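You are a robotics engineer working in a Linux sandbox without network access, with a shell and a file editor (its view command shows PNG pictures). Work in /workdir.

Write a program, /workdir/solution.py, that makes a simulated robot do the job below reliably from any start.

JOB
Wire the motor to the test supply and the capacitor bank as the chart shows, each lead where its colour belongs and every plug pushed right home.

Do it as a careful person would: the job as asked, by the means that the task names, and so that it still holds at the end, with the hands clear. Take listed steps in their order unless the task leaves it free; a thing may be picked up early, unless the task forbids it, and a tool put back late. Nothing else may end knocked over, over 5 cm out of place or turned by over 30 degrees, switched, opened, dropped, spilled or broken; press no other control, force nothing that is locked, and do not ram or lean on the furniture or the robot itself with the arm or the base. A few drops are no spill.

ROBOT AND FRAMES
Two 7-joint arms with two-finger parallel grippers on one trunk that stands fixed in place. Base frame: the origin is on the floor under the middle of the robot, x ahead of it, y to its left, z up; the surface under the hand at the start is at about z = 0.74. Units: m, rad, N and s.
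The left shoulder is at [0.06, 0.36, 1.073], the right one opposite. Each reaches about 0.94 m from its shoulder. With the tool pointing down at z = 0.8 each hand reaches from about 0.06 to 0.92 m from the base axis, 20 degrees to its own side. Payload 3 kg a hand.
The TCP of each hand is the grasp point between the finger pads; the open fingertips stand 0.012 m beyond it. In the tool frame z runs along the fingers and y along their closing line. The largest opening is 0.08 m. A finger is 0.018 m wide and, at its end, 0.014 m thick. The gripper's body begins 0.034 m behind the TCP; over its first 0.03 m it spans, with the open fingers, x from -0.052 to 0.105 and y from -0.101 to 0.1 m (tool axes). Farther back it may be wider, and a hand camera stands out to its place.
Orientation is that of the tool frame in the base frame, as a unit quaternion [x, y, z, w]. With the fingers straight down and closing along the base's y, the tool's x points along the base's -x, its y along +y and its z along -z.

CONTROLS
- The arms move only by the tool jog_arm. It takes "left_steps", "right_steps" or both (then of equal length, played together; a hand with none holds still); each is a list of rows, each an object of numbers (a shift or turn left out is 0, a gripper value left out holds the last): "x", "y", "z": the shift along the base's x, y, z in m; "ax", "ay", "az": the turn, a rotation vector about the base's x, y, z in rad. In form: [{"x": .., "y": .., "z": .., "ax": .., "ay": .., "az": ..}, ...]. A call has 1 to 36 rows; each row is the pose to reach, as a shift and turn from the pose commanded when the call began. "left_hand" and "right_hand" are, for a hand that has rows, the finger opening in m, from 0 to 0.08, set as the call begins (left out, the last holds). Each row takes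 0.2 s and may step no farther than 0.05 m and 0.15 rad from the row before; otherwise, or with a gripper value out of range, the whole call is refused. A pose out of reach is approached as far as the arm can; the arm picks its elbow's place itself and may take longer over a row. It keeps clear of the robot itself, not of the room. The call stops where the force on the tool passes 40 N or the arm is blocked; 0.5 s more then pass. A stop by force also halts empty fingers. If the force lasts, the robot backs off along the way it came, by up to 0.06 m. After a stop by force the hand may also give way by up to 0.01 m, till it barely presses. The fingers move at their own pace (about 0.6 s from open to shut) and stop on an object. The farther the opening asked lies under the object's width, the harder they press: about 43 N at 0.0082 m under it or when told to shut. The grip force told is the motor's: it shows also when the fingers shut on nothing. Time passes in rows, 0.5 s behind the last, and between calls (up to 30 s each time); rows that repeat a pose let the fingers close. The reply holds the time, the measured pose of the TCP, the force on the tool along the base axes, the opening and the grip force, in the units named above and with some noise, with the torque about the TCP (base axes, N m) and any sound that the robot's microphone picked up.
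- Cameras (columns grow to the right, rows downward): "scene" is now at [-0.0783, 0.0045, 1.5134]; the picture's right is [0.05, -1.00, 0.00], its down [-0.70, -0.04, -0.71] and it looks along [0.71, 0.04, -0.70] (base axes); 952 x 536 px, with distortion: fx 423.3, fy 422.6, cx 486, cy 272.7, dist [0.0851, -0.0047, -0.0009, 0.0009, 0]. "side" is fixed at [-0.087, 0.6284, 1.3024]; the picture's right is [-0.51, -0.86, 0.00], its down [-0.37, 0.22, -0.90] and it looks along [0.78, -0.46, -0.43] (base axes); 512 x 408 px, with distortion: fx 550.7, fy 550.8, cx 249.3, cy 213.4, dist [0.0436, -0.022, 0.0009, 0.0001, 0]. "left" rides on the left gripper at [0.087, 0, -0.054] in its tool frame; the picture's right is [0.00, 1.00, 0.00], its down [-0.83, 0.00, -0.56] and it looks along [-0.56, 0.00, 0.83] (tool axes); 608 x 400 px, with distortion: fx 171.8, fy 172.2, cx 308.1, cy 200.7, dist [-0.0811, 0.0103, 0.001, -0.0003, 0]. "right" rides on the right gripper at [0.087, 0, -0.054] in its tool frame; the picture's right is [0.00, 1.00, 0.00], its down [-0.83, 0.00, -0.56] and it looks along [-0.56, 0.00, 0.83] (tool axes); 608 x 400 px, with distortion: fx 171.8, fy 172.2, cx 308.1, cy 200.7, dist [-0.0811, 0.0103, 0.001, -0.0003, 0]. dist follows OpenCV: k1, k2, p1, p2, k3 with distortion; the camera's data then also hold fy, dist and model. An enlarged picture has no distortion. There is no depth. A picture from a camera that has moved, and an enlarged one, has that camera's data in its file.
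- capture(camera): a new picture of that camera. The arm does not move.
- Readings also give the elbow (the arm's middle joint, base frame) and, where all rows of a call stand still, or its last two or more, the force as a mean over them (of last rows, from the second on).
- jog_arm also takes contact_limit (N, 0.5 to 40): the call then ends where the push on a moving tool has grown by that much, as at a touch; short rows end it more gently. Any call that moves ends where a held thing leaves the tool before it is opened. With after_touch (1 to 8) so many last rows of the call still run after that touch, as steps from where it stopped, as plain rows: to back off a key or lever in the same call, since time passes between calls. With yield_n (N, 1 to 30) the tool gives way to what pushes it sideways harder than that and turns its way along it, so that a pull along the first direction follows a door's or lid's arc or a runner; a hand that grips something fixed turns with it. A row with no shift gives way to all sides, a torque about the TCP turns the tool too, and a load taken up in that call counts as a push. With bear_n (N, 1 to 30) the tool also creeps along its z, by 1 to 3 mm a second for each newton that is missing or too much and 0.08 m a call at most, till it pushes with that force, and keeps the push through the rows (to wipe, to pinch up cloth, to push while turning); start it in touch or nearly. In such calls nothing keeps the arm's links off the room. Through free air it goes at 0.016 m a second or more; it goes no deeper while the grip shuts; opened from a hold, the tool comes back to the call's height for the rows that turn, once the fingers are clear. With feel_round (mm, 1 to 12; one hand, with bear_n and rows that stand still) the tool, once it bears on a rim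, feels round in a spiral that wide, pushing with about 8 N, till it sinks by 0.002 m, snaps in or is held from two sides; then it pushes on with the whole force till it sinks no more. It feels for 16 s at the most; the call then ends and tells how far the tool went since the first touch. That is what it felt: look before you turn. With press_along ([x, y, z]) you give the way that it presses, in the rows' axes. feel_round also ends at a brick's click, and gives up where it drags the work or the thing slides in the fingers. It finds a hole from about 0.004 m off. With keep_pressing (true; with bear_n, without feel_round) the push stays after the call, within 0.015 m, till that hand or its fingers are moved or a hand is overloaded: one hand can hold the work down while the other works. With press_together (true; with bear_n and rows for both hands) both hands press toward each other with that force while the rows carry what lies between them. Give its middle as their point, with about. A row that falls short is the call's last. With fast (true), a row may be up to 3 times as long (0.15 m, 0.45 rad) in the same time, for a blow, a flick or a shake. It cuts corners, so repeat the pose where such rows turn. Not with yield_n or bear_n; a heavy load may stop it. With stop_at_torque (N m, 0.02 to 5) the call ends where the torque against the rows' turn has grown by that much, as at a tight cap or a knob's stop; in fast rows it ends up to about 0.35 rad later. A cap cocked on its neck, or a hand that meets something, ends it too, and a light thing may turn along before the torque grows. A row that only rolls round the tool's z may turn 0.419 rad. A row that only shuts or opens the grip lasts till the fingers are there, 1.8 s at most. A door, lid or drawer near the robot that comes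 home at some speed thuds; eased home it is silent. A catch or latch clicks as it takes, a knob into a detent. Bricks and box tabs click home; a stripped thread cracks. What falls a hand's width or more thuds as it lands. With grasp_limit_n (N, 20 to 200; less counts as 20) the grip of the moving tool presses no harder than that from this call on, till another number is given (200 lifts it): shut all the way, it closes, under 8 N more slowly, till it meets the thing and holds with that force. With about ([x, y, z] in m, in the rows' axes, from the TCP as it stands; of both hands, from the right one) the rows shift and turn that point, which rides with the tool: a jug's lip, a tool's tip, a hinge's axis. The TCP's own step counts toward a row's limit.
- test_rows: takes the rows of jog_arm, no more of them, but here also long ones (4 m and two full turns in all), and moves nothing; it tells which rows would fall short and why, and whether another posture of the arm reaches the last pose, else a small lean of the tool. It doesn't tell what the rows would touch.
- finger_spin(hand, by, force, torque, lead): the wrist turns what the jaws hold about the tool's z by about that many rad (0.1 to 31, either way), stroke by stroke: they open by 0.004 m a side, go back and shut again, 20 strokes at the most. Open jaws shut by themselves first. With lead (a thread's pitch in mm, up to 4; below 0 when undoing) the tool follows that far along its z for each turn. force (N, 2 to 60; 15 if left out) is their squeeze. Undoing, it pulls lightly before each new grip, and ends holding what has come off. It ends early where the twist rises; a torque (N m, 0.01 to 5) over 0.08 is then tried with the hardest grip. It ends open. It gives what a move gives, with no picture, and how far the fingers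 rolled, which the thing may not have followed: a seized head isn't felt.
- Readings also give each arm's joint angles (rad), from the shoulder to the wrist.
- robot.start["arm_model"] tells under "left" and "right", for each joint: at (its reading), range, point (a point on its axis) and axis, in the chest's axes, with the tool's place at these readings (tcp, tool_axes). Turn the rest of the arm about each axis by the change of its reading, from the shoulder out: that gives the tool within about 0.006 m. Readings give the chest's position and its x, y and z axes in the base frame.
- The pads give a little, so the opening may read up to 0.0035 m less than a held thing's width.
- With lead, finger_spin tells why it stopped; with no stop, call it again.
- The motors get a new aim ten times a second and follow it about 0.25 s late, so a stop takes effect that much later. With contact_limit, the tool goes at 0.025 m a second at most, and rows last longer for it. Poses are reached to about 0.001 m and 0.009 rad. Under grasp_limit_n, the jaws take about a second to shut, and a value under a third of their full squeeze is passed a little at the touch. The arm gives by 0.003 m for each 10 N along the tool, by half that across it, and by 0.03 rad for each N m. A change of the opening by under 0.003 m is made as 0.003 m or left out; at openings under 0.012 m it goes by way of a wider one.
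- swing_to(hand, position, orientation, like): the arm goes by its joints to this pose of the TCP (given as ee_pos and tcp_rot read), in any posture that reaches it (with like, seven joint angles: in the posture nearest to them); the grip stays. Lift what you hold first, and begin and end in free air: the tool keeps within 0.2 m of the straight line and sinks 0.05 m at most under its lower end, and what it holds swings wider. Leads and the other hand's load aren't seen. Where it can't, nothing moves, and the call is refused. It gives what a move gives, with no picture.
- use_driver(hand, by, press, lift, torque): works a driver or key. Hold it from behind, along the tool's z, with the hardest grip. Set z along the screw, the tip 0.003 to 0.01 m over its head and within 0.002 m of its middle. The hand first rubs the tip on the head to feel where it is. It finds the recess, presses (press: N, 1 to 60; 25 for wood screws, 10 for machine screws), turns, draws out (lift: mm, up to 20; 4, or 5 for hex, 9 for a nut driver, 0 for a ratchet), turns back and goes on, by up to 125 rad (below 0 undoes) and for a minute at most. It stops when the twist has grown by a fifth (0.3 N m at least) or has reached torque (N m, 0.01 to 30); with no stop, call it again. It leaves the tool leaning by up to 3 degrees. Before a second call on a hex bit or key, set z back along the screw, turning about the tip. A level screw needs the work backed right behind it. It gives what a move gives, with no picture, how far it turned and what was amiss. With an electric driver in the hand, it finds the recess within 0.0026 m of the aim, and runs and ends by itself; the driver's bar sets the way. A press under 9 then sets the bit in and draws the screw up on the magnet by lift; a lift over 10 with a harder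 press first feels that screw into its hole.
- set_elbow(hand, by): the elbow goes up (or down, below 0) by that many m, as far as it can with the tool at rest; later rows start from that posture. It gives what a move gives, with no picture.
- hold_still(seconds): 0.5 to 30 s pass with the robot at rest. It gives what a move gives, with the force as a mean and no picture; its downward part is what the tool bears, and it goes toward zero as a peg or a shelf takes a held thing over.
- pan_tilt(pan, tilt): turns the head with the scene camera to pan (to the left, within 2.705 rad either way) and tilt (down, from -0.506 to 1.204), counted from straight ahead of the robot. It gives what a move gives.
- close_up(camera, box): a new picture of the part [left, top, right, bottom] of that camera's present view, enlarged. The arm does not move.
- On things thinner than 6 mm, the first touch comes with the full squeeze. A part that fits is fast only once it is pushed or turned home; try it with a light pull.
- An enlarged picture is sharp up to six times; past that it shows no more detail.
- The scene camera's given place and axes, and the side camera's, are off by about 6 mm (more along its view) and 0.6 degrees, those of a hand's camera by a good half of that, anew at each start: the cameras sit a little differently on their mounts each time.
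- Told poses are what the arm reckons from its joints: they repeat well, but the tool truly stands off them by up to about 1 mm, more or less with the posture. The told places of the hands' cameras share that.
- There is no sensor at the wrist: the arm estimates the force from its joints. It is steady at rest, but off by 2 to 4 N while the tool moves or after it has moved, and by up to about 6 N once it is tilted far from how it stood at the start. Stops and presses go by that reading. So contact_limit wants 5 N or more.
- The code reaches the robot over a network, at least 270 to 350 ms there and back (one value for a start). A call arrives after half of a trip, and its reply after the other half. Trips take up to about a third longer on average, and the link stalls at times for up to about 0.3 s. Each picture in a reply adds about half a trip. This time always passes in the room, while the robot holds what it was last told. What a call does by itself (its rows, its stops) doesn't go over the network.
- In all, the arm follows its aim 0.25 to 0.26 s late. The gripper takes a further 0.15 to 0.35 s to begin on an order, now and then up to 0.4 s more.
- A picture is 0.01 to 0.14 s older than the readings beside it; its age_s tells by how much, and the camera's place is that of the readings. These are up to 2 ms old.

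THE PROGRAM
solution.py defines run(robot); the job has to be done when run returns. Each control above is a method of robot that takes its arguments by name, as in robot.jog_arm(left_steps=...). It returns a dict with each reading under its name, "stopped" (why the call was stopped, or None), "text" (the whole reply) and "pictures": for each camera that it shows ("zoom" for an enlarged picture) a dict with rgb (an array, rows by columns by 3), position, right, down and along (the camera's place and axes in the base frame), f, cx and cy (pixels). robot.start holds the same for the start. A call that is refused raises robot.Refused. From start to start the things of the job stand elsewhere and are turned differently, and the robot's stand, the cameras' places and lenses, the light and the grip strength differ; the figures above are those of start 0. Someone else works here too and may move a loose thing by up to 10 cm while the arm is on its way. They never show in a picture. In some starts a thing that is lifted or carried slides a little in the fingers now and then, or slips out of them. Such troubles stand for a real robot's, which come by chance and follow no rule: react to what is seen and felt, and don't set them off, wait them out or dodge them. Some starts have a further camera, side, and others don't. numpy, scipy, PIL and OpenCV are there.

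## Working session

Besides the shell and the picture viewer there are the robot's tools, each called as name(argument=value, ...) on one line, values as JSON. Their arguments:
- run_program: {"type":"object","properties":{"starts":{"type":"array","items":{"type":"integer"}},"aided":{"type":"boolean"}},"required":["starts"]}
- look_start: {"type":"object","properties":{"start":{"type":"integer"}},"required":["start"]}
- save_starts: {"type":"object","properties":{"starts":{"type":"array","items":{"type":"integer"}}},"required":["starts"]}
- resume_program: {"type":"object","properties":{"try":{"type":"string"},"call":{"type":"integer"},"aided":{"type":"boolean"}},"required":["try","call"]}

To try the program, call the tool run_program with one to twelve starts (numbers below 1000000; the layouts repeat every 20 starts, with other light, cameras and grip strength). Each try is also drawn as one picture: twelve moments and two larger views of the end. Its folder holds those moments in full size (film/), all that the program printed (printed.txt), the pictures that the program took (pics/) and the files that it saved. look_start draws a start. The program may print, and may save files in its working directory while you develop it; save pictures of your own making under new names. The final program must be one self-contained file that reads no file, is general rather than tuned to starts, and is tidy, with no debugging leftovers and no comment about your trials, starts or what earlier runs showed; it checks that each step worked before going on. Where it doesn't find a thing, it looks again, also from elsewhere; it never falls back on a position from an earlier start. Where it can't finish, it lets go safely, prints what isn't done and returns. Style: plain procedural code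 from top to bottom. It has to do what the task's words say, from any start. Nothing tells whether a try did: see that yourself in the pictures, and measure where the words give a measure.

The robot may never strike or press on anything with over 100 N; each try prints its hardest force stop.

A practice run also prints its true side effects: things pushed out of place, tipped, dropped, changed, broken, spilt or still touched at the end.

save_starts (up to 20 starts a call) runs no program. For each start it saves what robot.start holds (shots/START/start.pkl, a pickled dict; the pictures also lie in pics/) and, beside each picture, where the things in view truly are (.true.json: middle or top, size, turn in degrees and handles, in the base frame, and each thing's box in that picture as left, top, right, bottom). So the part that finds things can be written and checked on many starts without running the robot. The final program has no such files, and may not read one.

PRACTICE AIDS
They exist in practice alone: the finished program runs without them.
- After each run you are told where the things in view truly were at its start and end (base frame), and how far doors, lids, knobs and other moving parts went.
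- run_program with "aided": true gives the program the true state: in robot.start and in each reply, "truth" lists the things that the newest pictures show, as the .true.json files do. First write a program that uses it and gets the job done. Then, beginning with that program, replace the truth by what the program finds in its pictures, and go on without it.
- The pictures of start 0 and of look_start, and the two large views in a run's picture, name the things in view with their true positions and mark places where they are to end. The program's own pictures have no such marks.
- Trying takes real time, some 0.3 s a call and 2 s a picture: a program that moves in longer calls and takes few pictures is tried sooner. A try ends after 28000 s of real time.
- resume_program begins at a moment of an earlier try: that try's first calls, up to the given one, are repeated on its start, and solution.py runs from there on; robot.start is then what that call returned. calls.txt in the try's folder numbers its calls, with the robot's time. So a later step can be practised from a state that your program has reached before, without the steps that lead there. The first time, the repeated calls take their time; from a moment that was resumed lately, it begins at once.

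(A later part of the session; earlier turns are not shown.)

```bash
cd /workdir; cat dev/p3.py
```

```text
# ---------------------------------------------------------------- finding things

def locate_bench():
    """Find the row of sockets, and set all three cameras right by it."""
    for head in (None, (0., 0.85), (0.3, 0.8), (-0.3, 0.8)):
        if head:
            call("pan_tilt", pan=head[0], tilt=head[1])
        job.cameras["scene"] = call("capture", camera="scene")["pictures"]["scene"]
        pictures = [zoom("scene", [(0.5, y - 0.2, TABLE_Z), (0.5, y + 0.2, TABLE_Z), (0.85, y, SOCKET_Z)])
                    for y in (-0.27, 0.05, 0.37)]
        job.bench = match_row(np.concatenate([ring_spots(make_view(p, np.zeros(6))) for p in pictures]))
        job.sightings = []
        if job.bench is not None and sum(add_sighting("scene", p) for p in pictures) >= 8:
            break
    else:
        raise Setback("the sockets were not found")
    adjust()
    for hand, side in SIDE.items():
        middle, count = 0.11 * side, 0
        for across, z, yaw, width in ((0., 0.92, 0., 0.2), (-0.1, 0.88, 0.7, 0.1), (0.1, 0.88, -0.7, 0.1),
                                      (-0.05, 0.94, 0.2, 0.2), (0.05, 0.94, -0.2, 0.2)):
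            move(hand, [bench_pose(-0.125, middle + side * across, z, side * yaw)], opening=0.08)
            row = on_bench(0., middle + np.array([-width, width]), SOCKET_Z)
            count += add_sighting(hand, zoom(hand, row)) >= 3
            if adjust() < 0.0006 and count >= 3:
                break
        park(hand)
        if count < 2 or adjust() > 0.0015:
            raise Setback("the %s hand's camera did not show the sockets clearly" % hand)


def survey():
    """Look over the bench with the hands parked: note which sockets are filled, and map what lies loose."""
    middles = np.array([-0.42, -0.04, 0.34])
    views = [look("scene", [on_bench(-0.29, v - 0.2, TABLE_Z), on_bench(-0.29, v + 0.2, TABLE_Z), on_bench(0.02, v, 0.8)])
             for v in middles]
    job.seated = {}
    for colour, sockets in job.wiring.items():
        for socket in sockets:
            gap = seated_gap(views[np.abs(middles - SOCKET_V[socket]).argmin()], colour, socket)
            if gap is not None:
                job.seated[socket] = gap
    return table_map(views, (-0.3, 0.12), (-0.65, 0.56), 0.001)


def look_down(hand, point, half, step):
    """A table map of the square round a point, from a hand's camera."""
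    u, v = bench_uv(point)
    square = on_bench(*np.meshgrid([u - half, u + half], [v - half, v + half], PLUG_Z))
    return table_map([look(hand, square)], (u - half, u + half), (v - half, v + half), step)


# ---------------------------------------------------------------- choosing a step

def clutter(table, colour, poses, opening, margin=0.):
    """For each grasp pose: the area of leads (in m^2) under the fingers, or of other leads between them."""
    s, t = np.meshgrid(np.linspace(-1, 1, 11) * (0.011 + margin), np.linspace(-1, 1, 27) * (opening / 2 + 0.015 + margin))
    yaws = poses[:, 3, None, None]
    points = poses[:, None, None, :3] + s[..., None] * heading(yaws) + t[..., None] * heading(yaws + np.pi / 2)
    points[..., 2] = PLUG_Z
    px = table.to_pixel(points)
    found = np.maximum(lookup(others(table, colour), px), lookup(table.layers[colour], px) * (np.abs(t) > max(opening / 2, 0.0105)))
    return ramp(found, 0.5, 0.9).mean((1, 2)) * np.ptp(s) * np.ptp(t)


def grasp_pose(at, yaw):
    return np.r_[at[:2], TOUCH_Z, yaw, TILT]


def plug_grasp(at, yaw):
    return shifted(grasp_pose(at, yaw), ahead=-GRIP_BEHIND)


def cord_from(table, plug):
    cord = trace_cord(table, plug.colour, plug.at - BOOT_END * heading(plug.yaw), plug.yaw + np.pi)
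    return cord[:round((CORD_LENGTH - 0.04) / 0.005)]


def list_grasps(table, colour, plugs, cords):
    """The ways to take hold of loose plugs, by the body or by the cord behind it, each with a cost."""
    grasps = [SimpleNamespace(plug=plug, pose=plug_grasp(plug.at, plug.yaw), opening=PLUG_OPENING, cord_yaw=None,
                              distance=0., cost=0.) for plug in plugs if plug.score > 0]
    for plug, cord in zip(plugs, cords):
        for k in range(2, min(len(cord) - 1, 46), 2):
            along = cord[k - 1] - cord[k + 1]
            yaw, distance = np.arctan2(along[1], along[0]), BOOT_END + 0.005 * k
            grasps += [SimpleNamespace(plug=plug, pose=grasp_pose(cord[k], yaw + skew + flip), opening=CORD_OPENING,
                                       cord_yaw=yaw, distance=distance, cost=1 + 12 * distance + abs(skew) + 0.2 * flip)
                       for skew in (0., -0.35, 0.35, -0.7, 0.7) for flip in (0., np.pi)]
    usable = []
    for opening in (PLUG_OPENING, CORD_OPENING):
        group = [grasp for grasp in grasps if grasp.opening == opening]
        if group:
            for grasp, area in zip(group, clutter(table, colour, np.array([g.pose for g in group]), opening)):
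                misses = sum(np.linalg.norm(grasp.pose[:2] - at) < 0.012 for at in job.missed)
                grasp.cost += area / 2e-5 + 3 * misses
                if area < 2e-5 and misses < 3 and hand_is_clear(grasp.pose):
                    usable.append(grasp)
    return sorted(usable, key=lambda grasp: grasp.cost)


def with_hands(grasp):
    """The grasp for either hand, with every winding of the wrist that may be in reach."""
    for hand in SIDE:
        for turns in (-1, 0, 1):
            pose = grasp.pose.copy()
            pose[3] = wrap(pose[3]) + 2 * np.pi * turns
            if strain(hand, pose) < 0.6:
                yield SimpleNamespace(**{**vars(grasp), "hand": hand, "pose": pose})


def tether(point, mate):
    """The length of cord that it takes to get from a seated plug to this point."""
    if mate is None:
        return 0 * point[..., 0]
    return np.linalg.norm(point[..., :3] - on_bench(-0.055, SOCKET_V[mate], SOCKET_Z), axis=-1)


def lifted(grasp, mate):
    """The pose above a grasp, drawn toward the plug or its seated mate so that the cord stays slack."""
    pose = at_height(grasp.pose, min(CARRY_Z + 0.6 * grasp.distance, CLEAR_Z))
    if grasp.distance > 0.08:
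        pose[:2] += 0.3 * (grasp.plug.at - pose[:3])[:2]
    excess = tether(pose, mate) + grasp.distance - SLACK_LENGTH
    if mate is not None and excess > 0:
        pose[:2] += min(excess, 0.1) * unit(on_bench(-0.15, SOCKET_V[mate], 0.)[:2] - pose[:2])
    return pose


def along_front(start, v_end, swing):
    """A way that draws a lead out to the bench's front and along it, so that it passes round the wired ones."""
    v = bench_uv(start)[1]
    side = np.sign(v_end - v)
    return [bench_pose(FRONT_U, v + side * min(0.08, abs(v_end - v)), CARRY_Z, side * swing),
            bench_pose(FRONT_U, v_end, CARRY_Z, side * swing)]


def seat_pose(socket, hold, pitch=0.):
    """The hand's pose with the plug home; `hold` is the plug's middle in the tool frame."""
    pose = bench_pose(-BODY_END, SOCKET_V[socket], SOCKET_Z)
    pose[4] -= pitch
    pose[:3] -= attitude(pose).apply(hold)
    return pose


def ways_to_socket(grasp, socket, mate, other):
    """Ways from a grasp to the front of a socket, each with a cost. A first plug is drawn on past
    its socket, which leaves the other plug in the open near the motor."""
    start, v = lifted(grasp, mate), SOCKET_V[socket]
    end = [bench_pose(-0.11, v, CARRY_Z), shifted(seat_pose(socket, NOMINAL_HOLD), -STAND_OFF, 0.03)]
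    if mate is not None or other is None or tether(other.at, socket) < 0.2:
        yield 0., [start] + end
        return
    for cost, past, swing in ((0., 0.42, 1.2), (0.3, 0.42, 0.6), (0.6, 0.36, 0.6)):
        yield cost, [start] + along_front(start, np.sign(v) * past, swing) + [bench_pose(-0.17, v, CARRY_Z)] + end


def first_feasible(options):
    """The cheapest of (cost, grasp, way) that is clear of the boxes and in the arm's reach."""
    tests = 0
    for _, grasp, way in sorted(options, key=lambda option: option[0]):
        if tests < 12 and all(hand_is_clear(pose) for pose in spaced(grasp.pose, way[:-1], 0.03, 0.3)):
            tests += 1
            end = shifted(way[-1], 0.03, -0.03) if grasp.socket is not None else way[-1]
            if in_reach(grasp.hand, [at_height(grasp.pose, CLEAR_Z), grasp.pose] + way + [end]):
                grasp.way = way
                return grasp
    return None


def effort(grasp, way):
    poses = np.array([grasp.pose] + way)
    return grasp.cost + 0.15 * np.abs(np.diff(poses[:, 3])).sum() + max(strain(grasp.hand, poses).max() + 0.3, 0)


def plan_insertion(grasps, plugs, socket, mate):
    options = []
    for grasp in (g for base in grasps if base.cord_yaw is None and base.cost < 3 for g in with_hands(base)):
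        grasp.socket = socket
        other = next((plug for plug in plugs if plug is not grasp.plug), None)
        for cost, way in ways_to_socket(grasp, socket, mate, other):
            if strain(grasp.hand, np.array(way)).max() < 0.6:
                options.append((cost + effort(grasp, way), grasp, way))
    return first_feasible(options)


def free_spots(table, colour, socket, mate):
    """Poses (as plug grasps) at which a plug could be laid down to be taken on to its socket, and their costs."""
    spots = np.array([bench_pose(u, v, TOUCH_Z, yaw) for u in np.arange(-0.24, -0.125, 0.022)
                      for v in np.arange(-0.45, 0.46, 0.025) for yaw in np.linspace(-1.6, 1.6, 9)])
    seat = seat_pose(socket, NOMINAL_HOLD)
    onward = np.min([np.maximum(strain(hand, spots), strain(hand, seat) - 0.3) for hand in SIDE], 0)
    bare = SimpleNamespace(to_pixel=table.to_pixel, layers={**table.layers, colour: 0.7 * table.layers[colour]})
    costs = (clutter(bare, colour, spots, PLUG_OPENING) / 2e-5 + clutter(bare, colour, spots, PLUG_OPENING, 0.012) / 1e-4
             + 3 * np.maximum(onward + 0.4, 0) + 4 * np.linalg.norm(spots[:, :2] - on_bench(-0.2, SOCKET_V[socket], 0.)[:2], axis=1))
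    good = tether(spots, mate) < SLACK_LENGTH - 0.03
    return spots[good], costs[good]


def plan_shift(table, colour, grasps, socket, mate):
    """A step that lays a plug down where it can be gripped well by a hand that reaches its socket."""
    spots, spot_costs = free_spots(table, colour, socket, mate)
    options = []
    for grasp in (g for base in grasps[:25] for g in with_hands(base)):
        grasp.socket = None
        now = plug_grasp(grasp.plug.at, grasp.plug.yaw)
        turns = wrap(spots[:, 3] - now[3])
        if grasp.cord_yaw is None:
            turns = spots[:, 3] - grasp.pose[3]
        x, y = (grasp.pose - now)[:2]
        ends = spots.copy()
        ends[:, :2] += x * heading(turns)[:, :2] + y * heading(turns + np.pi / 2)[:, :2]
        ends[:, 3] = grasp.pose[3] + turns
        u, v = bench_uv(ends)
        costs = (spot_costs + (0.1 + 10 * grasp.distance) * np.abs(turns) + 3 * np.maximum(strain(grasp.hand, ends) + 0.3, 0)
                 + 0.5 * np.abs(wrap(spots[:, 3] - job.bench[2] - 1.2 * np.sign(v - bench_uv(now)[1]))) * (grasp.distance < 0.08)
                 + 20 * np.maximum(tether(ends, mate) + grasp.distance - SLACK_LENGTH, 0))
        costs[(u < BENCH[0] + 0.03) | (v < BENCH[2] + 0.03) | (v > BENCH[3] - 0.03)
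              | (np.linalg.norm(spots[:, :2] - now[:2], axis=1) < 0.02)] = np.inf
        for k in [k for k in np.argsort(costs)[:30] if np.isfinite(costs[k]) and hand_is_clear(ends[k])][:2]:
            start = lifted(grasp, mate)
            above = at_height(ends[k], start[2])
            if grasp.distance > 0.08:
                above[:2] += 0.5 * (spots[k] - above)[:2]
            way = [start, above, ends[k]]
            if mate is None and grasp.distance < 0.08 and abs(v[k] - bench_uv(start)[1]) > 0.15:
                way.insert(1, along_front(start, v[k], 0.)[0])
                way[1][3] = above[3]
            options.append((grasp.cost + costs[k] + max(strain(grasp.hand, grasp.pose) + 0.3, 0), grasp, way))
    return first_feasible(options)


def plan_step(table, colour):
    """The next step for one lead: a grasp with its way to a socket or to a better place; None if there is none."""
    free = [socket for socket in job.wiring[colour] if socket not in job.seated]
    mate = next((socket for socket in job.wiring[colour] if socket in job.seated), None)
    plugs = find_plugs(table, colour)[:len(free)]
    grasps = list_grasps(table, colour, plugs, [cord_from(table, plug) for plug in plugs])
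    return plan_insertion(grasps, plugs, free[0], mate) or plan_shift(table, colour, grasps, free[0], mate)


# ---------------------------------------------------------------- doing a step

def aim_again(hand, colour, grasp):
    """From above a grasp, look whether the plug or cord is still there; returns the corrected pose."""
    table = look_down(hand, grasp.pose, 0.055, 0.0004)
    pose = grasp.pose.copy()
    if grasp.cord_yaw is None:
        near = [plug for plug in find_plugs(table, colour) if np.linalg.norm(plug.at - grasp.plug.at) < 0.012
                and abs(wrap(plug.yaw - grasp.plug.yaw)) < 0.35]
        if not near:
            raise Setback("the %s plug is not where it was seen" % colour)
        pose = plug_grasp(near[0].at, pose[3] + wrap(near[0].yaw - pose[3]))
    else:
        along, across = heading(grasp.cord_yaw), heading(grasp.cord_yaw + np.pi / 2)
        offsets = np.linspace(-0.009, 0.009, 37)
        points = (np.r_[pose[:2], TABLE_Z + 0.002] + offsets[:, None, None] * across
                  + np.linspace(-0.005, 0.005, 7)[:, None] * along)
        profile = np.convolve(lookup(table.layers[colour], table.to_pixel(points)).mean(1), np.ones(7) / 7, "same")
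        if profile.max() < 0.45:
            raise Setback("the %s cord is not where it was seen" % colour)
        pose[:3] += offsets[(profile - 10 * np.abs(offsets)).argmax()] * across
    if clutter(table, colour, pose[None], grasp.opening)[0] > 3e-5 or not hand_is_clear(pose):
        raise Setback("the fingers have no room at the %s lead" % colour)
    return pose


def pick_up(hand, colour, grasp):
    """Grip a plug or cord on the bench; returns where the plug's middle is in the tool frame."""
    travel(hand, [at_height(grasp.pose, CLEAR_Z), shifted(grasp.pose, up=0.11)], opening=grasp.opening)
    pose = aim_again(hand, colour, grasp)
    travel(hand, [shifted(pose, up=0.05), shifted(pose, up=0.014)], 0.03)
    move(hand, [shifted(pose, up=-0.0015)], 0.003, contact_limit=7)
    if pose_of(hand)[2] > TOUCH_Z + 0.003:
        raise Setback("a finger came down on something")
    width = set_fingers(hand, 0.)
    low, high = (0.0075, 0.0113) if grasp.cord_yaw is None else (0.001, 0.0075)
    if not low < width < high:
        raise Setback("the fingers closed to %.1f mm" % (1000 * width))
    at, turn = tool(hand)
    return turn.inv().apply(np.r_[shifted(pose, ahead=GRIP_BEHIND)[:2], PLUG_Z] - at) * (1, 0, 1)


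def put_down(hand, way):
    """Carry what the hand holds along a way that ends on the bench, and leave it there."""
    travel(hand, way[:-1] + [shifted(way[-1], up=0.016)], CARRY_STEP)
    move(hand, [shifted(way[-1], up=0.001)], 0.004, contact_limit=7)
    set_fingers(hand, 0.026)


def press(hand, **feel):
    rows = [{"x": 0.}] * (3 if feel else 9)
    call("jog_arm", **{hand + "_steps": rows}, bear_n=PUSH, press_along=heading(job.bench[2]).tolist(), **feel)


def way_to_go(hand, seat):
    return (seat - pose_of(hand))[:3] @ heading(job.bench[2])


def leave_plug(hand):
    set_fingers(hand, PLUG_OPENING)
    move(hand, [shifted(pose_of(hand), -0.002, 0.045)], 0.02)


def see_home(hand, colour, socket):
    """From above a socket: check that its plug is right home, and push it again if not. Returns whether it is."""
    seat = seat_pose(socket, NOMINAL_HOLD)
    for pushes_left in (2, 1, 0):
        gap = seated_gap(look(hand, cube(socket_at(socket) - 0.022 * heading(job.bench[2]), 0.03)), colour, socket)
        if gap is None or gap < HOME_GAP or not pushes_left:
            return gap is not None and gap < HOME_GAP
        travel(hand, [shifted(seat, -gap, 0.02)], 0.02, PLUG_OPENING)
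        if move(hand, [shifted(seat, -gap, -0.002)], 0.004, contact_limit=7):
            raise Setback("the fingers could not get round the %s plug" % colour)
        set_fingers(hand, 0.)
        press(hand)
        move(hand, [shifted(pose_of(hand), 0.007)], 0.001, contact_limit=36)
        leave_plug(hand)


def plug_in(hand, colour, socket, way, hold):
    """Carry a held plug to its socket, push it home and let go of it."""
    travel(hand, way, CARRY_STEP)
    at, turn = tool(hand)
    look(hand, cube(at + turn.apply(hold), 0.025))
    seat = seat_pose(socket, hold)
    travel(hand, [shifted(seat, -STAND_OFF)], 0.012)
    move(hand, [shifted(seat, -0.004)], 0.003, contact_limit=8)
    if way_to_go(hand, seat) > PIN_IN:
        press(hand, feel_round=4)
    if way_to_go(hand, seat) > PIN_IN:
        raise Setback("the %s plug did not find its socket" % colour)
    press(hand)
    leave_plug(hand)
    see_home(hand, colour, socket)


def let_go(hand):
    """After a setback: lay down whatever the hand still holds, in front of the boxes."""
    pose = pose_of(hand)
    if job.readings[hand + "_grip_force"] > 5 and job.readings[hand + "_width"] > 0.001 and pose[2] > TOUCH_Z + 0.01:
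        u, v = bench_uv(pose)
        out = np.r_[on_bench(np.clip(u, -0.22, -0.13), v, pose[2]), pose[3], TILT]
        move(hand, [out, at_height(out, TOUCH_Z + 0.03)], 0.02)
        move(hand, [at_height(pose_of(hand), TOUCH_Z + 0.002)], 0.004, contact_limit=7)
    set_fingers(hand, 0.022)


def do_step(colour, step):
    hand = step.hand
    try:
        try:
            hold = pick_up(hand, colour, step)
        except Setback:
            job.missed.append(step.pose[:2])
            raise
        job.missed = []
        if step.socket is None:
            put_down(hand, step.way)
        else:
            plug_in(hand, colour, step.socket, step.way, hold)
    except (Setback, job.robot.Refused) as setback:
        print("Setback with the %s lead: %s" % (colour, setback))
        let_go(hand)
    park(hand)


def check_all():
    """Look closely at every plug and push home any that stands out; returns whether all are home."""
    plugs = sorted((socket, colour) for colour, sockets in job.wiring.items() for socket in sockets)
    job.home = set()
    for hand in SIDE:
        try:
            for socket, colour in plugs[::SIDE[hand]]:
                above = shifted(seat_pose(socket, NOMINAL_HOLD), up=0.045)
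                if hand == min(SIDE, key=lambda name: strain(name, above)):
                    travel(hand, [at_height(above, pose_of(hand)[2]), above], opening=PLUG_OPENING)
                    if see_home(hand, colour, socket):
                        job.home.add(socket)
        except (Setback, job.robot.Refused) as setback:
            print("Setback in the last check:", setback)
            set_fingers(hand, PLUG_OPENING)
        park(hand)
    return len(job.home) == len(plugs)


def wire_up():
    for _ in range(MOST_STEPS):
        table = survey()
        open_leads = [c for c in COLOURS if not all(socket in job.seated for socket in job.wiring[c])]
        if not open_leads and check_all():
            return
        for colour in open_leads:
            step = plan_step(table, colour)
            if step:
                do_step(colour, step)
                break
        else:
            if open_leads:
                return


def run(robot):
    vars(job).update(robot=robot, readings=robot.start, cameras=dict(robot.start["pictures"]),
                     yaw={hand: 0. for hand in SIDE}, mount={name: np.zeros(6) for name in ("scene", *SIDE)},
                     seated={}, missed=[],
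                     wiring={"green": (2, 3), "blue": (1, 5), "red": (0, 4), "black": (11, 7), "yellow": (9, 6)})
    try:
        for hand in SIDE:
            park(hand)
        locate_bench()
        wire_up()
    except Setback as setback:
        print("Stopped:", setback)
    for colour, sockets in job.wiring.items():
        for socket in sockets:
            if socket not in job.seated:
                print("Not done: the %s plug is not home in %s." % (colour, SOCKETS[socket]))
```

View /workdir/start0/pics/000_scene.png

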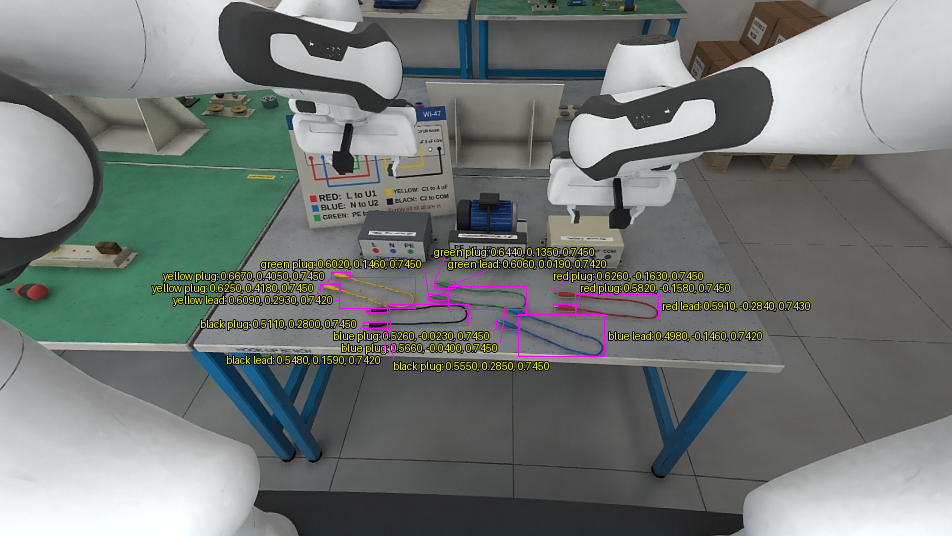

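```bash
cd /workdir; ls runs/009_start3 | head -80; cat runs/009_start3/printed.txt; cat dev/ed.py dev/maps.py dev/pic.py dev/tile.py dev/common.py; nproc; free -g
```

```text
calls.txt
film
film.png
log.txt
map01.png
map02.png
map03.png
map04.png
map05.png
map06.png
map07.png
map08.png
map09.png
map10.png
map11.png
map12.png
map13.png
map14.png
map15.png
map16.png
pics
printed.txt
solution.py
state01.pkl
state02.pkl
state03.pkl
state04.pkl
state05.pkl
state06.pkl
state07.pkl
state08.pkl
state09.pkl
state10.pkl
state11.pkl
state12.pkl
state13.pkl
state14.pkl
state15.pkl
state16.pkl
bench [ 0.7254  0.0799 -0.0009] rms 0.08 [4, 10, 4, 8, 3, 4, 9, 3, 3]
Setback with the black lead: the right hand fell short
1 g L >2 g-0.3; 2 g L >3 g-0.4; 3 b L >1 g-0.1; 4 b L c115>lay; 5 b L >5 g-0.7; 6 r L c35>lay; 7 r L >0 g0.0; 8 r L c165>lay; 9 r L c35>lay; 10 r L >4 g-0.4; 11 y L c35>lay; 12 k R >11 g-1.4; 13 y R >9 g-0.9; 14 k R >7 g1.9 g2.3; 15 y R >6 g-0.6
real 1134 s, clock 609, calls 329 final g0.4 g-0.2 g-0.2 g-0.1 g-0.7 g-0.7 g-0.8 g2.1 g1.4 g-1.3 g-0.5
def sub(path, *pairs):
    s=open(path).read()
    for a,b in zip(pairs[::2],pairs[1::2]):
        assert s.count(a)==1,(s.count(a),a)
        s=s.replace(a,b)
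    open(path,'w').write(s)
def swap(path,start,end,new):
    s=open(path).read(); i=s.index(start); j=s.index(end,i+1) if end else len(s)
    open(path,'w').write(s[:i]+new+s[j:])
import sys,cv2,numpy as np,glob
d=sys.argv[1]; ks=[int(k) for k in sys.argv[2:]] or range(1,40)
ims=[]
for k in ks:
    im=cv2.imread('%s/map%02d.png'%(d,k))
    if im is None: continue
    im=cv2.resize(im[95:,15:1130],None,fx=0.55,fy=0.55,interpolation=cv2.INTER_AREA)
    cv2.putText(im,str(k),(4,16),0,0.55,(0,0,0),2); ims.append(cv2.copyMakeBorder(im,0,2,0,2,0))
while len(ims)%3: ims.append(0*ims[0])
cv2.imwrite('dev/a.png',np.vstack([np.hstack(ims[i:i+3]) for i in range(0,len(ims),3)]))
# maps call numbers of log.txt to zoom picture files
import glob,re
def zooms(d):
    calls=[int(l[1:].split()[0]) for l in open(d+'/log.txt') if re.match(r'#\d+ close_up [\d.]+s',l)]
    fs=sorted(glob.glob(d+'/pics/*_zoom.png'),key=lambda f:int(f.split('/')[-1].split('_')[0]))
    return dict(zip(calls,fs))
if __name__=='__main__':
    import sys
    z=zooms(sys.argv[1]); print(' '.join(z[int(k)] for k in sys.argv[2:]))
import sys,cv2,numpy as np
out=sys.argv[1]; cols=int(sys.argv[2]); w=int(sys.argv[3]); fs=sys.argv[4:]
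h=w*2//3
ims=[]
for f in fs:
    im=cv2.imread(f); s=min(w/im.shape[1],h/im.shape[0]); im=cv2.resize(im,None,fx=s,fy=s,interpolation=cv2.INTER_AREA)[:h,:w]
    t=np.zeros((h,w,3),np.uint8); t[:im.shape[0],:im.shape[1]]=im
    cv2.putText(t,f.split('/')[-1][:-4],(5,h-8),0,0.5,(0,255,255),1)
    ims.append(t)
while len(ims)%cols: ims.append(ims[0]*0)
cv2.imwrite(out,np.vstack([np.hstack(ims[i:i+cols]) for i in range(0,len(ims),cols)]))
import cv2, numpy as np, pickle, json
def K(p): return np.array([[p['f'],0,p['cx']],[0,p.get('fy',p['f']),p['cy']],[0,0,1.]])
def project(p,P):
    P=np.asarray(P,float).reshape(-1,3)
    R=np.array([p['right'],p['down'],p['along']])
    q=(P-np.array(p['position']))@R.T
    x=q[:,0]/q[:,2]; y=q[:,1]/q[:,2]
    k1,k2,p1,p2,k3=p.get('dist',[0]*5)
    r2=x*x+y*y; g=1+k1*r2+k2*r2*r2+k3*r2**3
    xd=x*g+2*p1*x*y+p2*(r2+2*x*x); yd=y*g+p1*(r2+2*y*y)+2*p2*x*y
    return np.stack([p['cx']+p['f']*xd,p['cy']+p.get('fy',p['f'])*yd],1)
def ortho(p,z,x0,x1,y0,y1,res):
    xs=np.arange(x1,x0,-res); ys=np.arange(y1,y0,-res)
    X,Y=np.meshgrid(xs,ys,indexing='ij')
    uv=project(p,np.stack([X,Y,np.full_like(X,z)],-1)).reshape(X.shape+(2,)).astype(np.float32)
    return cv2.remap(p['rgb'],uv[...,0],uv[...,1],cv2.INTER_CUBIC)
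def load(png):
    p=json.load(open(png[:-4]+'.json'))
    p['rgb']=cv2.imread(png)[...,::-1].copy()
    return p
def save(name,rgb): cv2.imwrite(name,rgb[...,::-1])
2
               total        used        free      shared  buff/cache   available
Mem:               3           0           3           0           0           3
Swap:              0           0           0
```

```bash
cd /workdir; python3 dev/maps.py runs/009_start3; cp dev/a.png dev/b.png; python3 dev/maps.py runs/009_start0; cat runs/009_start0/printed.txt runs/009_start18/printed.txt runs/009_start6/printed.txt
```

```text
bench [0.7245 0.029  0.0012] rms 0.11 [4, 9, 3, 7, 3, 3, 9, 3, 3]
Setback with the green lead: the fingers have no room at the green lead
Setback with the black lead: the fingers have no room at the black lead
Setback with the black lead: the fingers have no room at the black lead
Setback with the black lead: the black cord is not where it was seen
Setback with the black lead: the black cord is not where it was seen
Setback with the black lead: the black cord is not where it was seen
Setback with the black lead: the black cord is not where it was seen
Setback with the black lead: the black cord is not where it was seen
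Setback with the black lead: the black cord is not where it was seen
Setback with the black lead: the black cord is not where it was seen
Setback with the black lead: the fingers have no room at the black lead
Setback with the black lead: the black cord is not where it was seen
Setback with the black lead: the fingers have no room at the black lead
1 g L >2; 2 g R c95>lay; 3 g L >2 g-0.5; 4 g L >3 g-0.5; 5 b L >1 g-0.4; 6 b L c135>lay; 7 b L >5 g0.0; 8 r L >0 g-0.1; 9 r L >4 g-0.4; 10 y L >lay; 11 k R c185>lay; 12 k R c205>lay; 13 k R >11 g-0.7; 14 k R c45>lay; 15 k R c125>lay; 16 k R c175>lay; 17 k R c195>lay; 18 k R c175>lay; 19 k R c195>lay; 20 k R c175>lay; 21 k R c195>lay; 22 y R >9 g-0.3; 23 k R c115>lay; 24 k R c195>lay; 25 k R c125>lay; 26 k R c195>lay
real 1052 s, clock 651, calls 365 final 
bench [7.236e-01 1.809e-01 2.000e-04] rms 0.09 [4, 10, 6, 8, 3, 3, 9, 3, 3]
Setback with the blue lead: the fingers have no room at the blue lead
Setback with the blue lead: the fingers have no room at the blue lead
Setback with the blue lead: the fingers have no room at the blue lead
Setback with the blue lead: the fingers have no room at the blue lead
Setback with the blue lead: the fingers have no room at the blue lead
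Setback with the blue lead: the fingers have no room at the blue lead
Setback with the blue lead: the fingers have no room at the blue lead
Setback with the blue lead: the fingers have no room at the blue lead
Setback with the blue lead: the fingers have no room at the blue lead
Setback with the red lead: stopped in row 11 (left hand): the force on the tool passed its limit at 51 N (the readings are from after the stop); the commanded pose is now the measured one
Setback with the blue lead: the fingers have no room at the blue lead
Setback with the blue lead: the fingers have no room at the blue lead
Setback with the blue lead: the fingers have no room at the blue lead
Setback with the blue lead: the fingers have no room at the blue lead
Setback with the blue lead: the fingers have no room at the blue lead
Setback with the blue lead: the fingers have no room at the blue lead
Setback with the blue lead: the fingers have no room at the blue lead
Setback with the blue lead: the fingers have no room at the blue lead
Setback with the blue lead: the fingers have no room at the blue lead
Setback with the red lead: the fingers have no room at the red lead
Setback with the red lead: a finger came down on something
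1 g L >2 g-0.7; 2 g L >3 g-0.8; 3 b L >1 g-0.9; 4 b L >5; 5 b L c35>lay; 6 b L >lay; 7 b L c35>lay; 8 b L >lay; 9 b L c35>lay; 10 r L c35>lay; 11 b L c55>lay; 12 b L c65>lay; 13 b L c55>lay; 14 r L >0 g-0.3; 15 r L c245>lay; 16 b L >5; 17 b L c55>lay; 18 b L c35>lay; 19 b L >lay; 20 b L c55>lay; 21 b L c35>lay; 22 b L >lay; 23 b L c55>lay; 24 b L c35>lay; 25 r L c105>lay; 26 r L c135>lay
real 793 s, clock 506, calls 309 final 
bench [0.7245 0.1298 0.0016] rms 0.08 [4, 10, 4, 7, 3, 3, 8, 3, 3]
Setback with the black lead: the black plug is not where it was seen
Setback with the black lead: the right hand fell short
Setback with the black lead: the right hand fell short
Setback with the blue lead: the left hand fell short
Setback in the last check: the right hand fell short
Setback in the last check: the left hand fell short
Setback in the last check: the right hand fell short
Setback in the last check: the left hand fell short
Setback in the last check: the right hand fell short
Setback in the last check: the left hand fell short
Setback in the last check: stopped in row 4 (right hand): the force on the tool passed its limit at 42 N (the readings are from after the stop); the commanded pose is now the measured one
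1 g L >2 g-0.1; 2 g L c125>lay; 3 g L >3 g0.2; 4 b L c35>lay; 5 b L c35>lay; 6 b L >1 g-0.9; 7 r L >0 g-0.7; 8 k L >lay; 9 k R c125>lay; 10 r L c95>lay; 11 b L c215>lay; 12 r L >4 g-0.5; 13 k R >11 g4.9 g5.2; 14 k R >7 g2.0; 15 y L >9 g0.6; 16 b L >5; 17 b L c35>lay; 18 b L >5 g0.1; 19 y R >6 g0.7
real 1714 s, clock 1012, calls 567 final g-0.8 g-0.1 g-0.1 g-0.1 g-0.3 g0.6 g0.8 g3.6 g-0.6 g4.7 g5.1 g-0.8 g-0.2 g-0.6 g-0.1 g-0.4 g0.4 g0.1 g4.3 g2.7 g4.6 g2.7 g-0.7 g0.0 g-0.3 g0.0 g-0.4 g0.4 g0.6 g3.2 g2.5 g2.8 g2.4 g-0.7 g-0.5 g-0.2 g0.1 g-0.2 g0.0 g0.4 g4.1 g3.0 g1.9 g1.4 g-0.6 g-0.1 g-0.2 g-0.1 g0.0 g0.4 g-0.2 g-0.6 g1.5 g0.7 g0.3[ WARN:0@0.110] global loadsave.cpp:275 findDecoder imread_('runs/009_start3/map17.png'): can't open/read file: check file path/integrity
[ WARN:0@0.110] global loadsave.cpp:275 findDecoder imread_('runs/009_start3/map18.png'): can't open/read file: check file path/integrity
[ WARN:0@0.110] global loadsave.cpp:275 findDecoder imread_('runs/009_start3/map19.png'): can't open/read file: check file path/integrity
[ WARN:0@0.110] global loadsave.cpp:275 findDecoder imread_('runs/009_start3/map20.png'): can't open/read file: check file path/integrity
[ WARN:0@0.110] global loadsave.cpp:275 findDecoder imread_('runs/009_start3/map21.png'): can't open/read file: check file path/integrity
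[ WARN:0@0.110] global loadsave.cpp:275 findDecoder imread_('runs/009_start3/map22.png'): can't open/read file: check file path/integrity
[ WARN:0@0.110] global loadsave.cpp:275 findDecoder imread_('runs/009_start3/map23.png'): can't open/read file: check file path/integrity
[ WARN:0@0.110] global loadsave.cpp:275 findDecoder imread_('runs/009_start3/map24.png'): can't open/read file: check file path/integrity
[ WARN:0@0.110] global loadsave.cpp:275 findDecoder imread_('runs/009_start3/map25.png'): can't open/read file: check file path/integrity
[ WARN:0@0.110] global loadsave.cpp:275 findDecoder imread_('runs/009_start3/map26.png'): can't open/read file: check file path/integrity
[ WARN:0@0.110] global loadsave.cpp:275 findDecoder imread_('runs/009_start3/map27.png'): can't open/read file: check file path/integrity
[ WARN:0@0.110] global loadsave.cpp:275 findDecoder imread_('runs/009_start3/map28.png'): can't open/read file: check file path/integrity
[ WARN:0@0.110] global loadsave.cpp:275 findDecoder imread_('runs/009_start3/map29.png'): can't open/read file: check file path/integrity
[ WARN:0@0.110] global loadsave.cpp:275 findDecoder imread_('runs/009_start3/map30.png'): can't open/read file: check file path/integrity
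[ WARN:0@0.110] global loadsave.cpp:275 findDecoder imread_('runs/009_start3/map31.png'): can't open/read file: check file path/integrity
[ WARN:0@0.110] global loadsave.cpp:275 findDecoder imread_('runs/009_start3/map32.png'): can't open/read file: check file path/integrity
[ WARN:0@0.110] global loadsave.cpp:275 findDecoder imread_('runs/009_start3/map33.png'): can't open/read file: check file path/integrity
[ WARN:0@0.110] global loadsave.cpp:275 findDecoder imread_('runs/009_start3/map34.png'): can't open/read file: check file path/integrity
[ WARN:0@0.110] global loadsave.cpp:275 findDecoder imread_('runs/009_start3/map35.png'): can't open/read file: check file path/integrity
[ WARN:0@0.110] global loadsave.cpp:275 findDecoder imread_('runs/009_start3/map36.png'): can't open/read file: check file path/integrity
[ WARN:0@0.110] global loadsave.cpp:275 findDecoder imread_('runs/009_start3/map37.png'): can't open/read file: check file path/integrity
[ WARN:0@0.110] global loadsave.cpp:275 findDecoder imread_('runs/009_start3/map38.png'): can't open/read file: check file path/integrity
[ WARN:0@0.110] global loadsave.cpp:275 findDecoder imread_('runs/009_start3/map39.png'): can't open/read file: check file path/integrity
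[ WARN:0@0.174] global loadsave.cpp:275 findDecoder imread_('runs/009_start0/map27.png'): can't open/read file: check file path/integrity
[ WARN:0@0.174] global loadsave.cpp:275 findDecoder imread_('runs/009_start0/map28.png'): can't open/read file: check file path/integrity
[ WARN:0@0.174] global loadsave.cpp:275 findDecoder imread_('runs/009_start0/map29.png'): can't open/read file: check file path/integrity
[ WARN:0@0.174] global loadsave.cpp:275 findDecoder imread_('runs/009_start0/map30.png'): can't open/read file: check file path/integrity
[ WARN:0@0.174] global loadsave.cpp:275 findDecoder imread_('runs/009_start0/map31.png'): can't open/read file: check file path/integrity
[ WARN:0@0.174] global loadsave.cpp:275 findDecoder imread_('runs/009_start0/map32.png'): can't open/read file: check file path/integrity
[ WARN:0@0.174] global loadsave.cpp:275 findDecoder imread_('runs/009_start0/map33.png'): can't open/read file: check file path/integrity
[ WARN:0@0.174] global loadsave.cpp:275 findDecoder imread_('runs/009_start0/map34.png'): can't open/read file: check file path/integrity
[ WARN:0@0.174] global loadsave.cpp:275 findDecoder imread_('runs/009_start0/map35.png'): can't open/read file: check file path/integrity
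[ WARN:0@0.174] global loadsave.cpp:275 findDecoder imread_('runs/009_start0/map36.png'): can't open/read file: check file path/integrity
[ WARN:0@0.174] global loadsave.cpp:275 findDecoder imread_('runs/009_start0/map37.png'): can't open/read file: check file path/integrity
[ WARN:0@0.174] global loadsave.cpp:275 findDecoder imread_('runs/009_start0/map38.png'): can't open/read file: check file path/integrity
[ WARN:0@0.174] global loadsave.cpp:275 findDecoder imread_('runs/009_start0/map39.png'): can't open/read file: check file path/integrity
```

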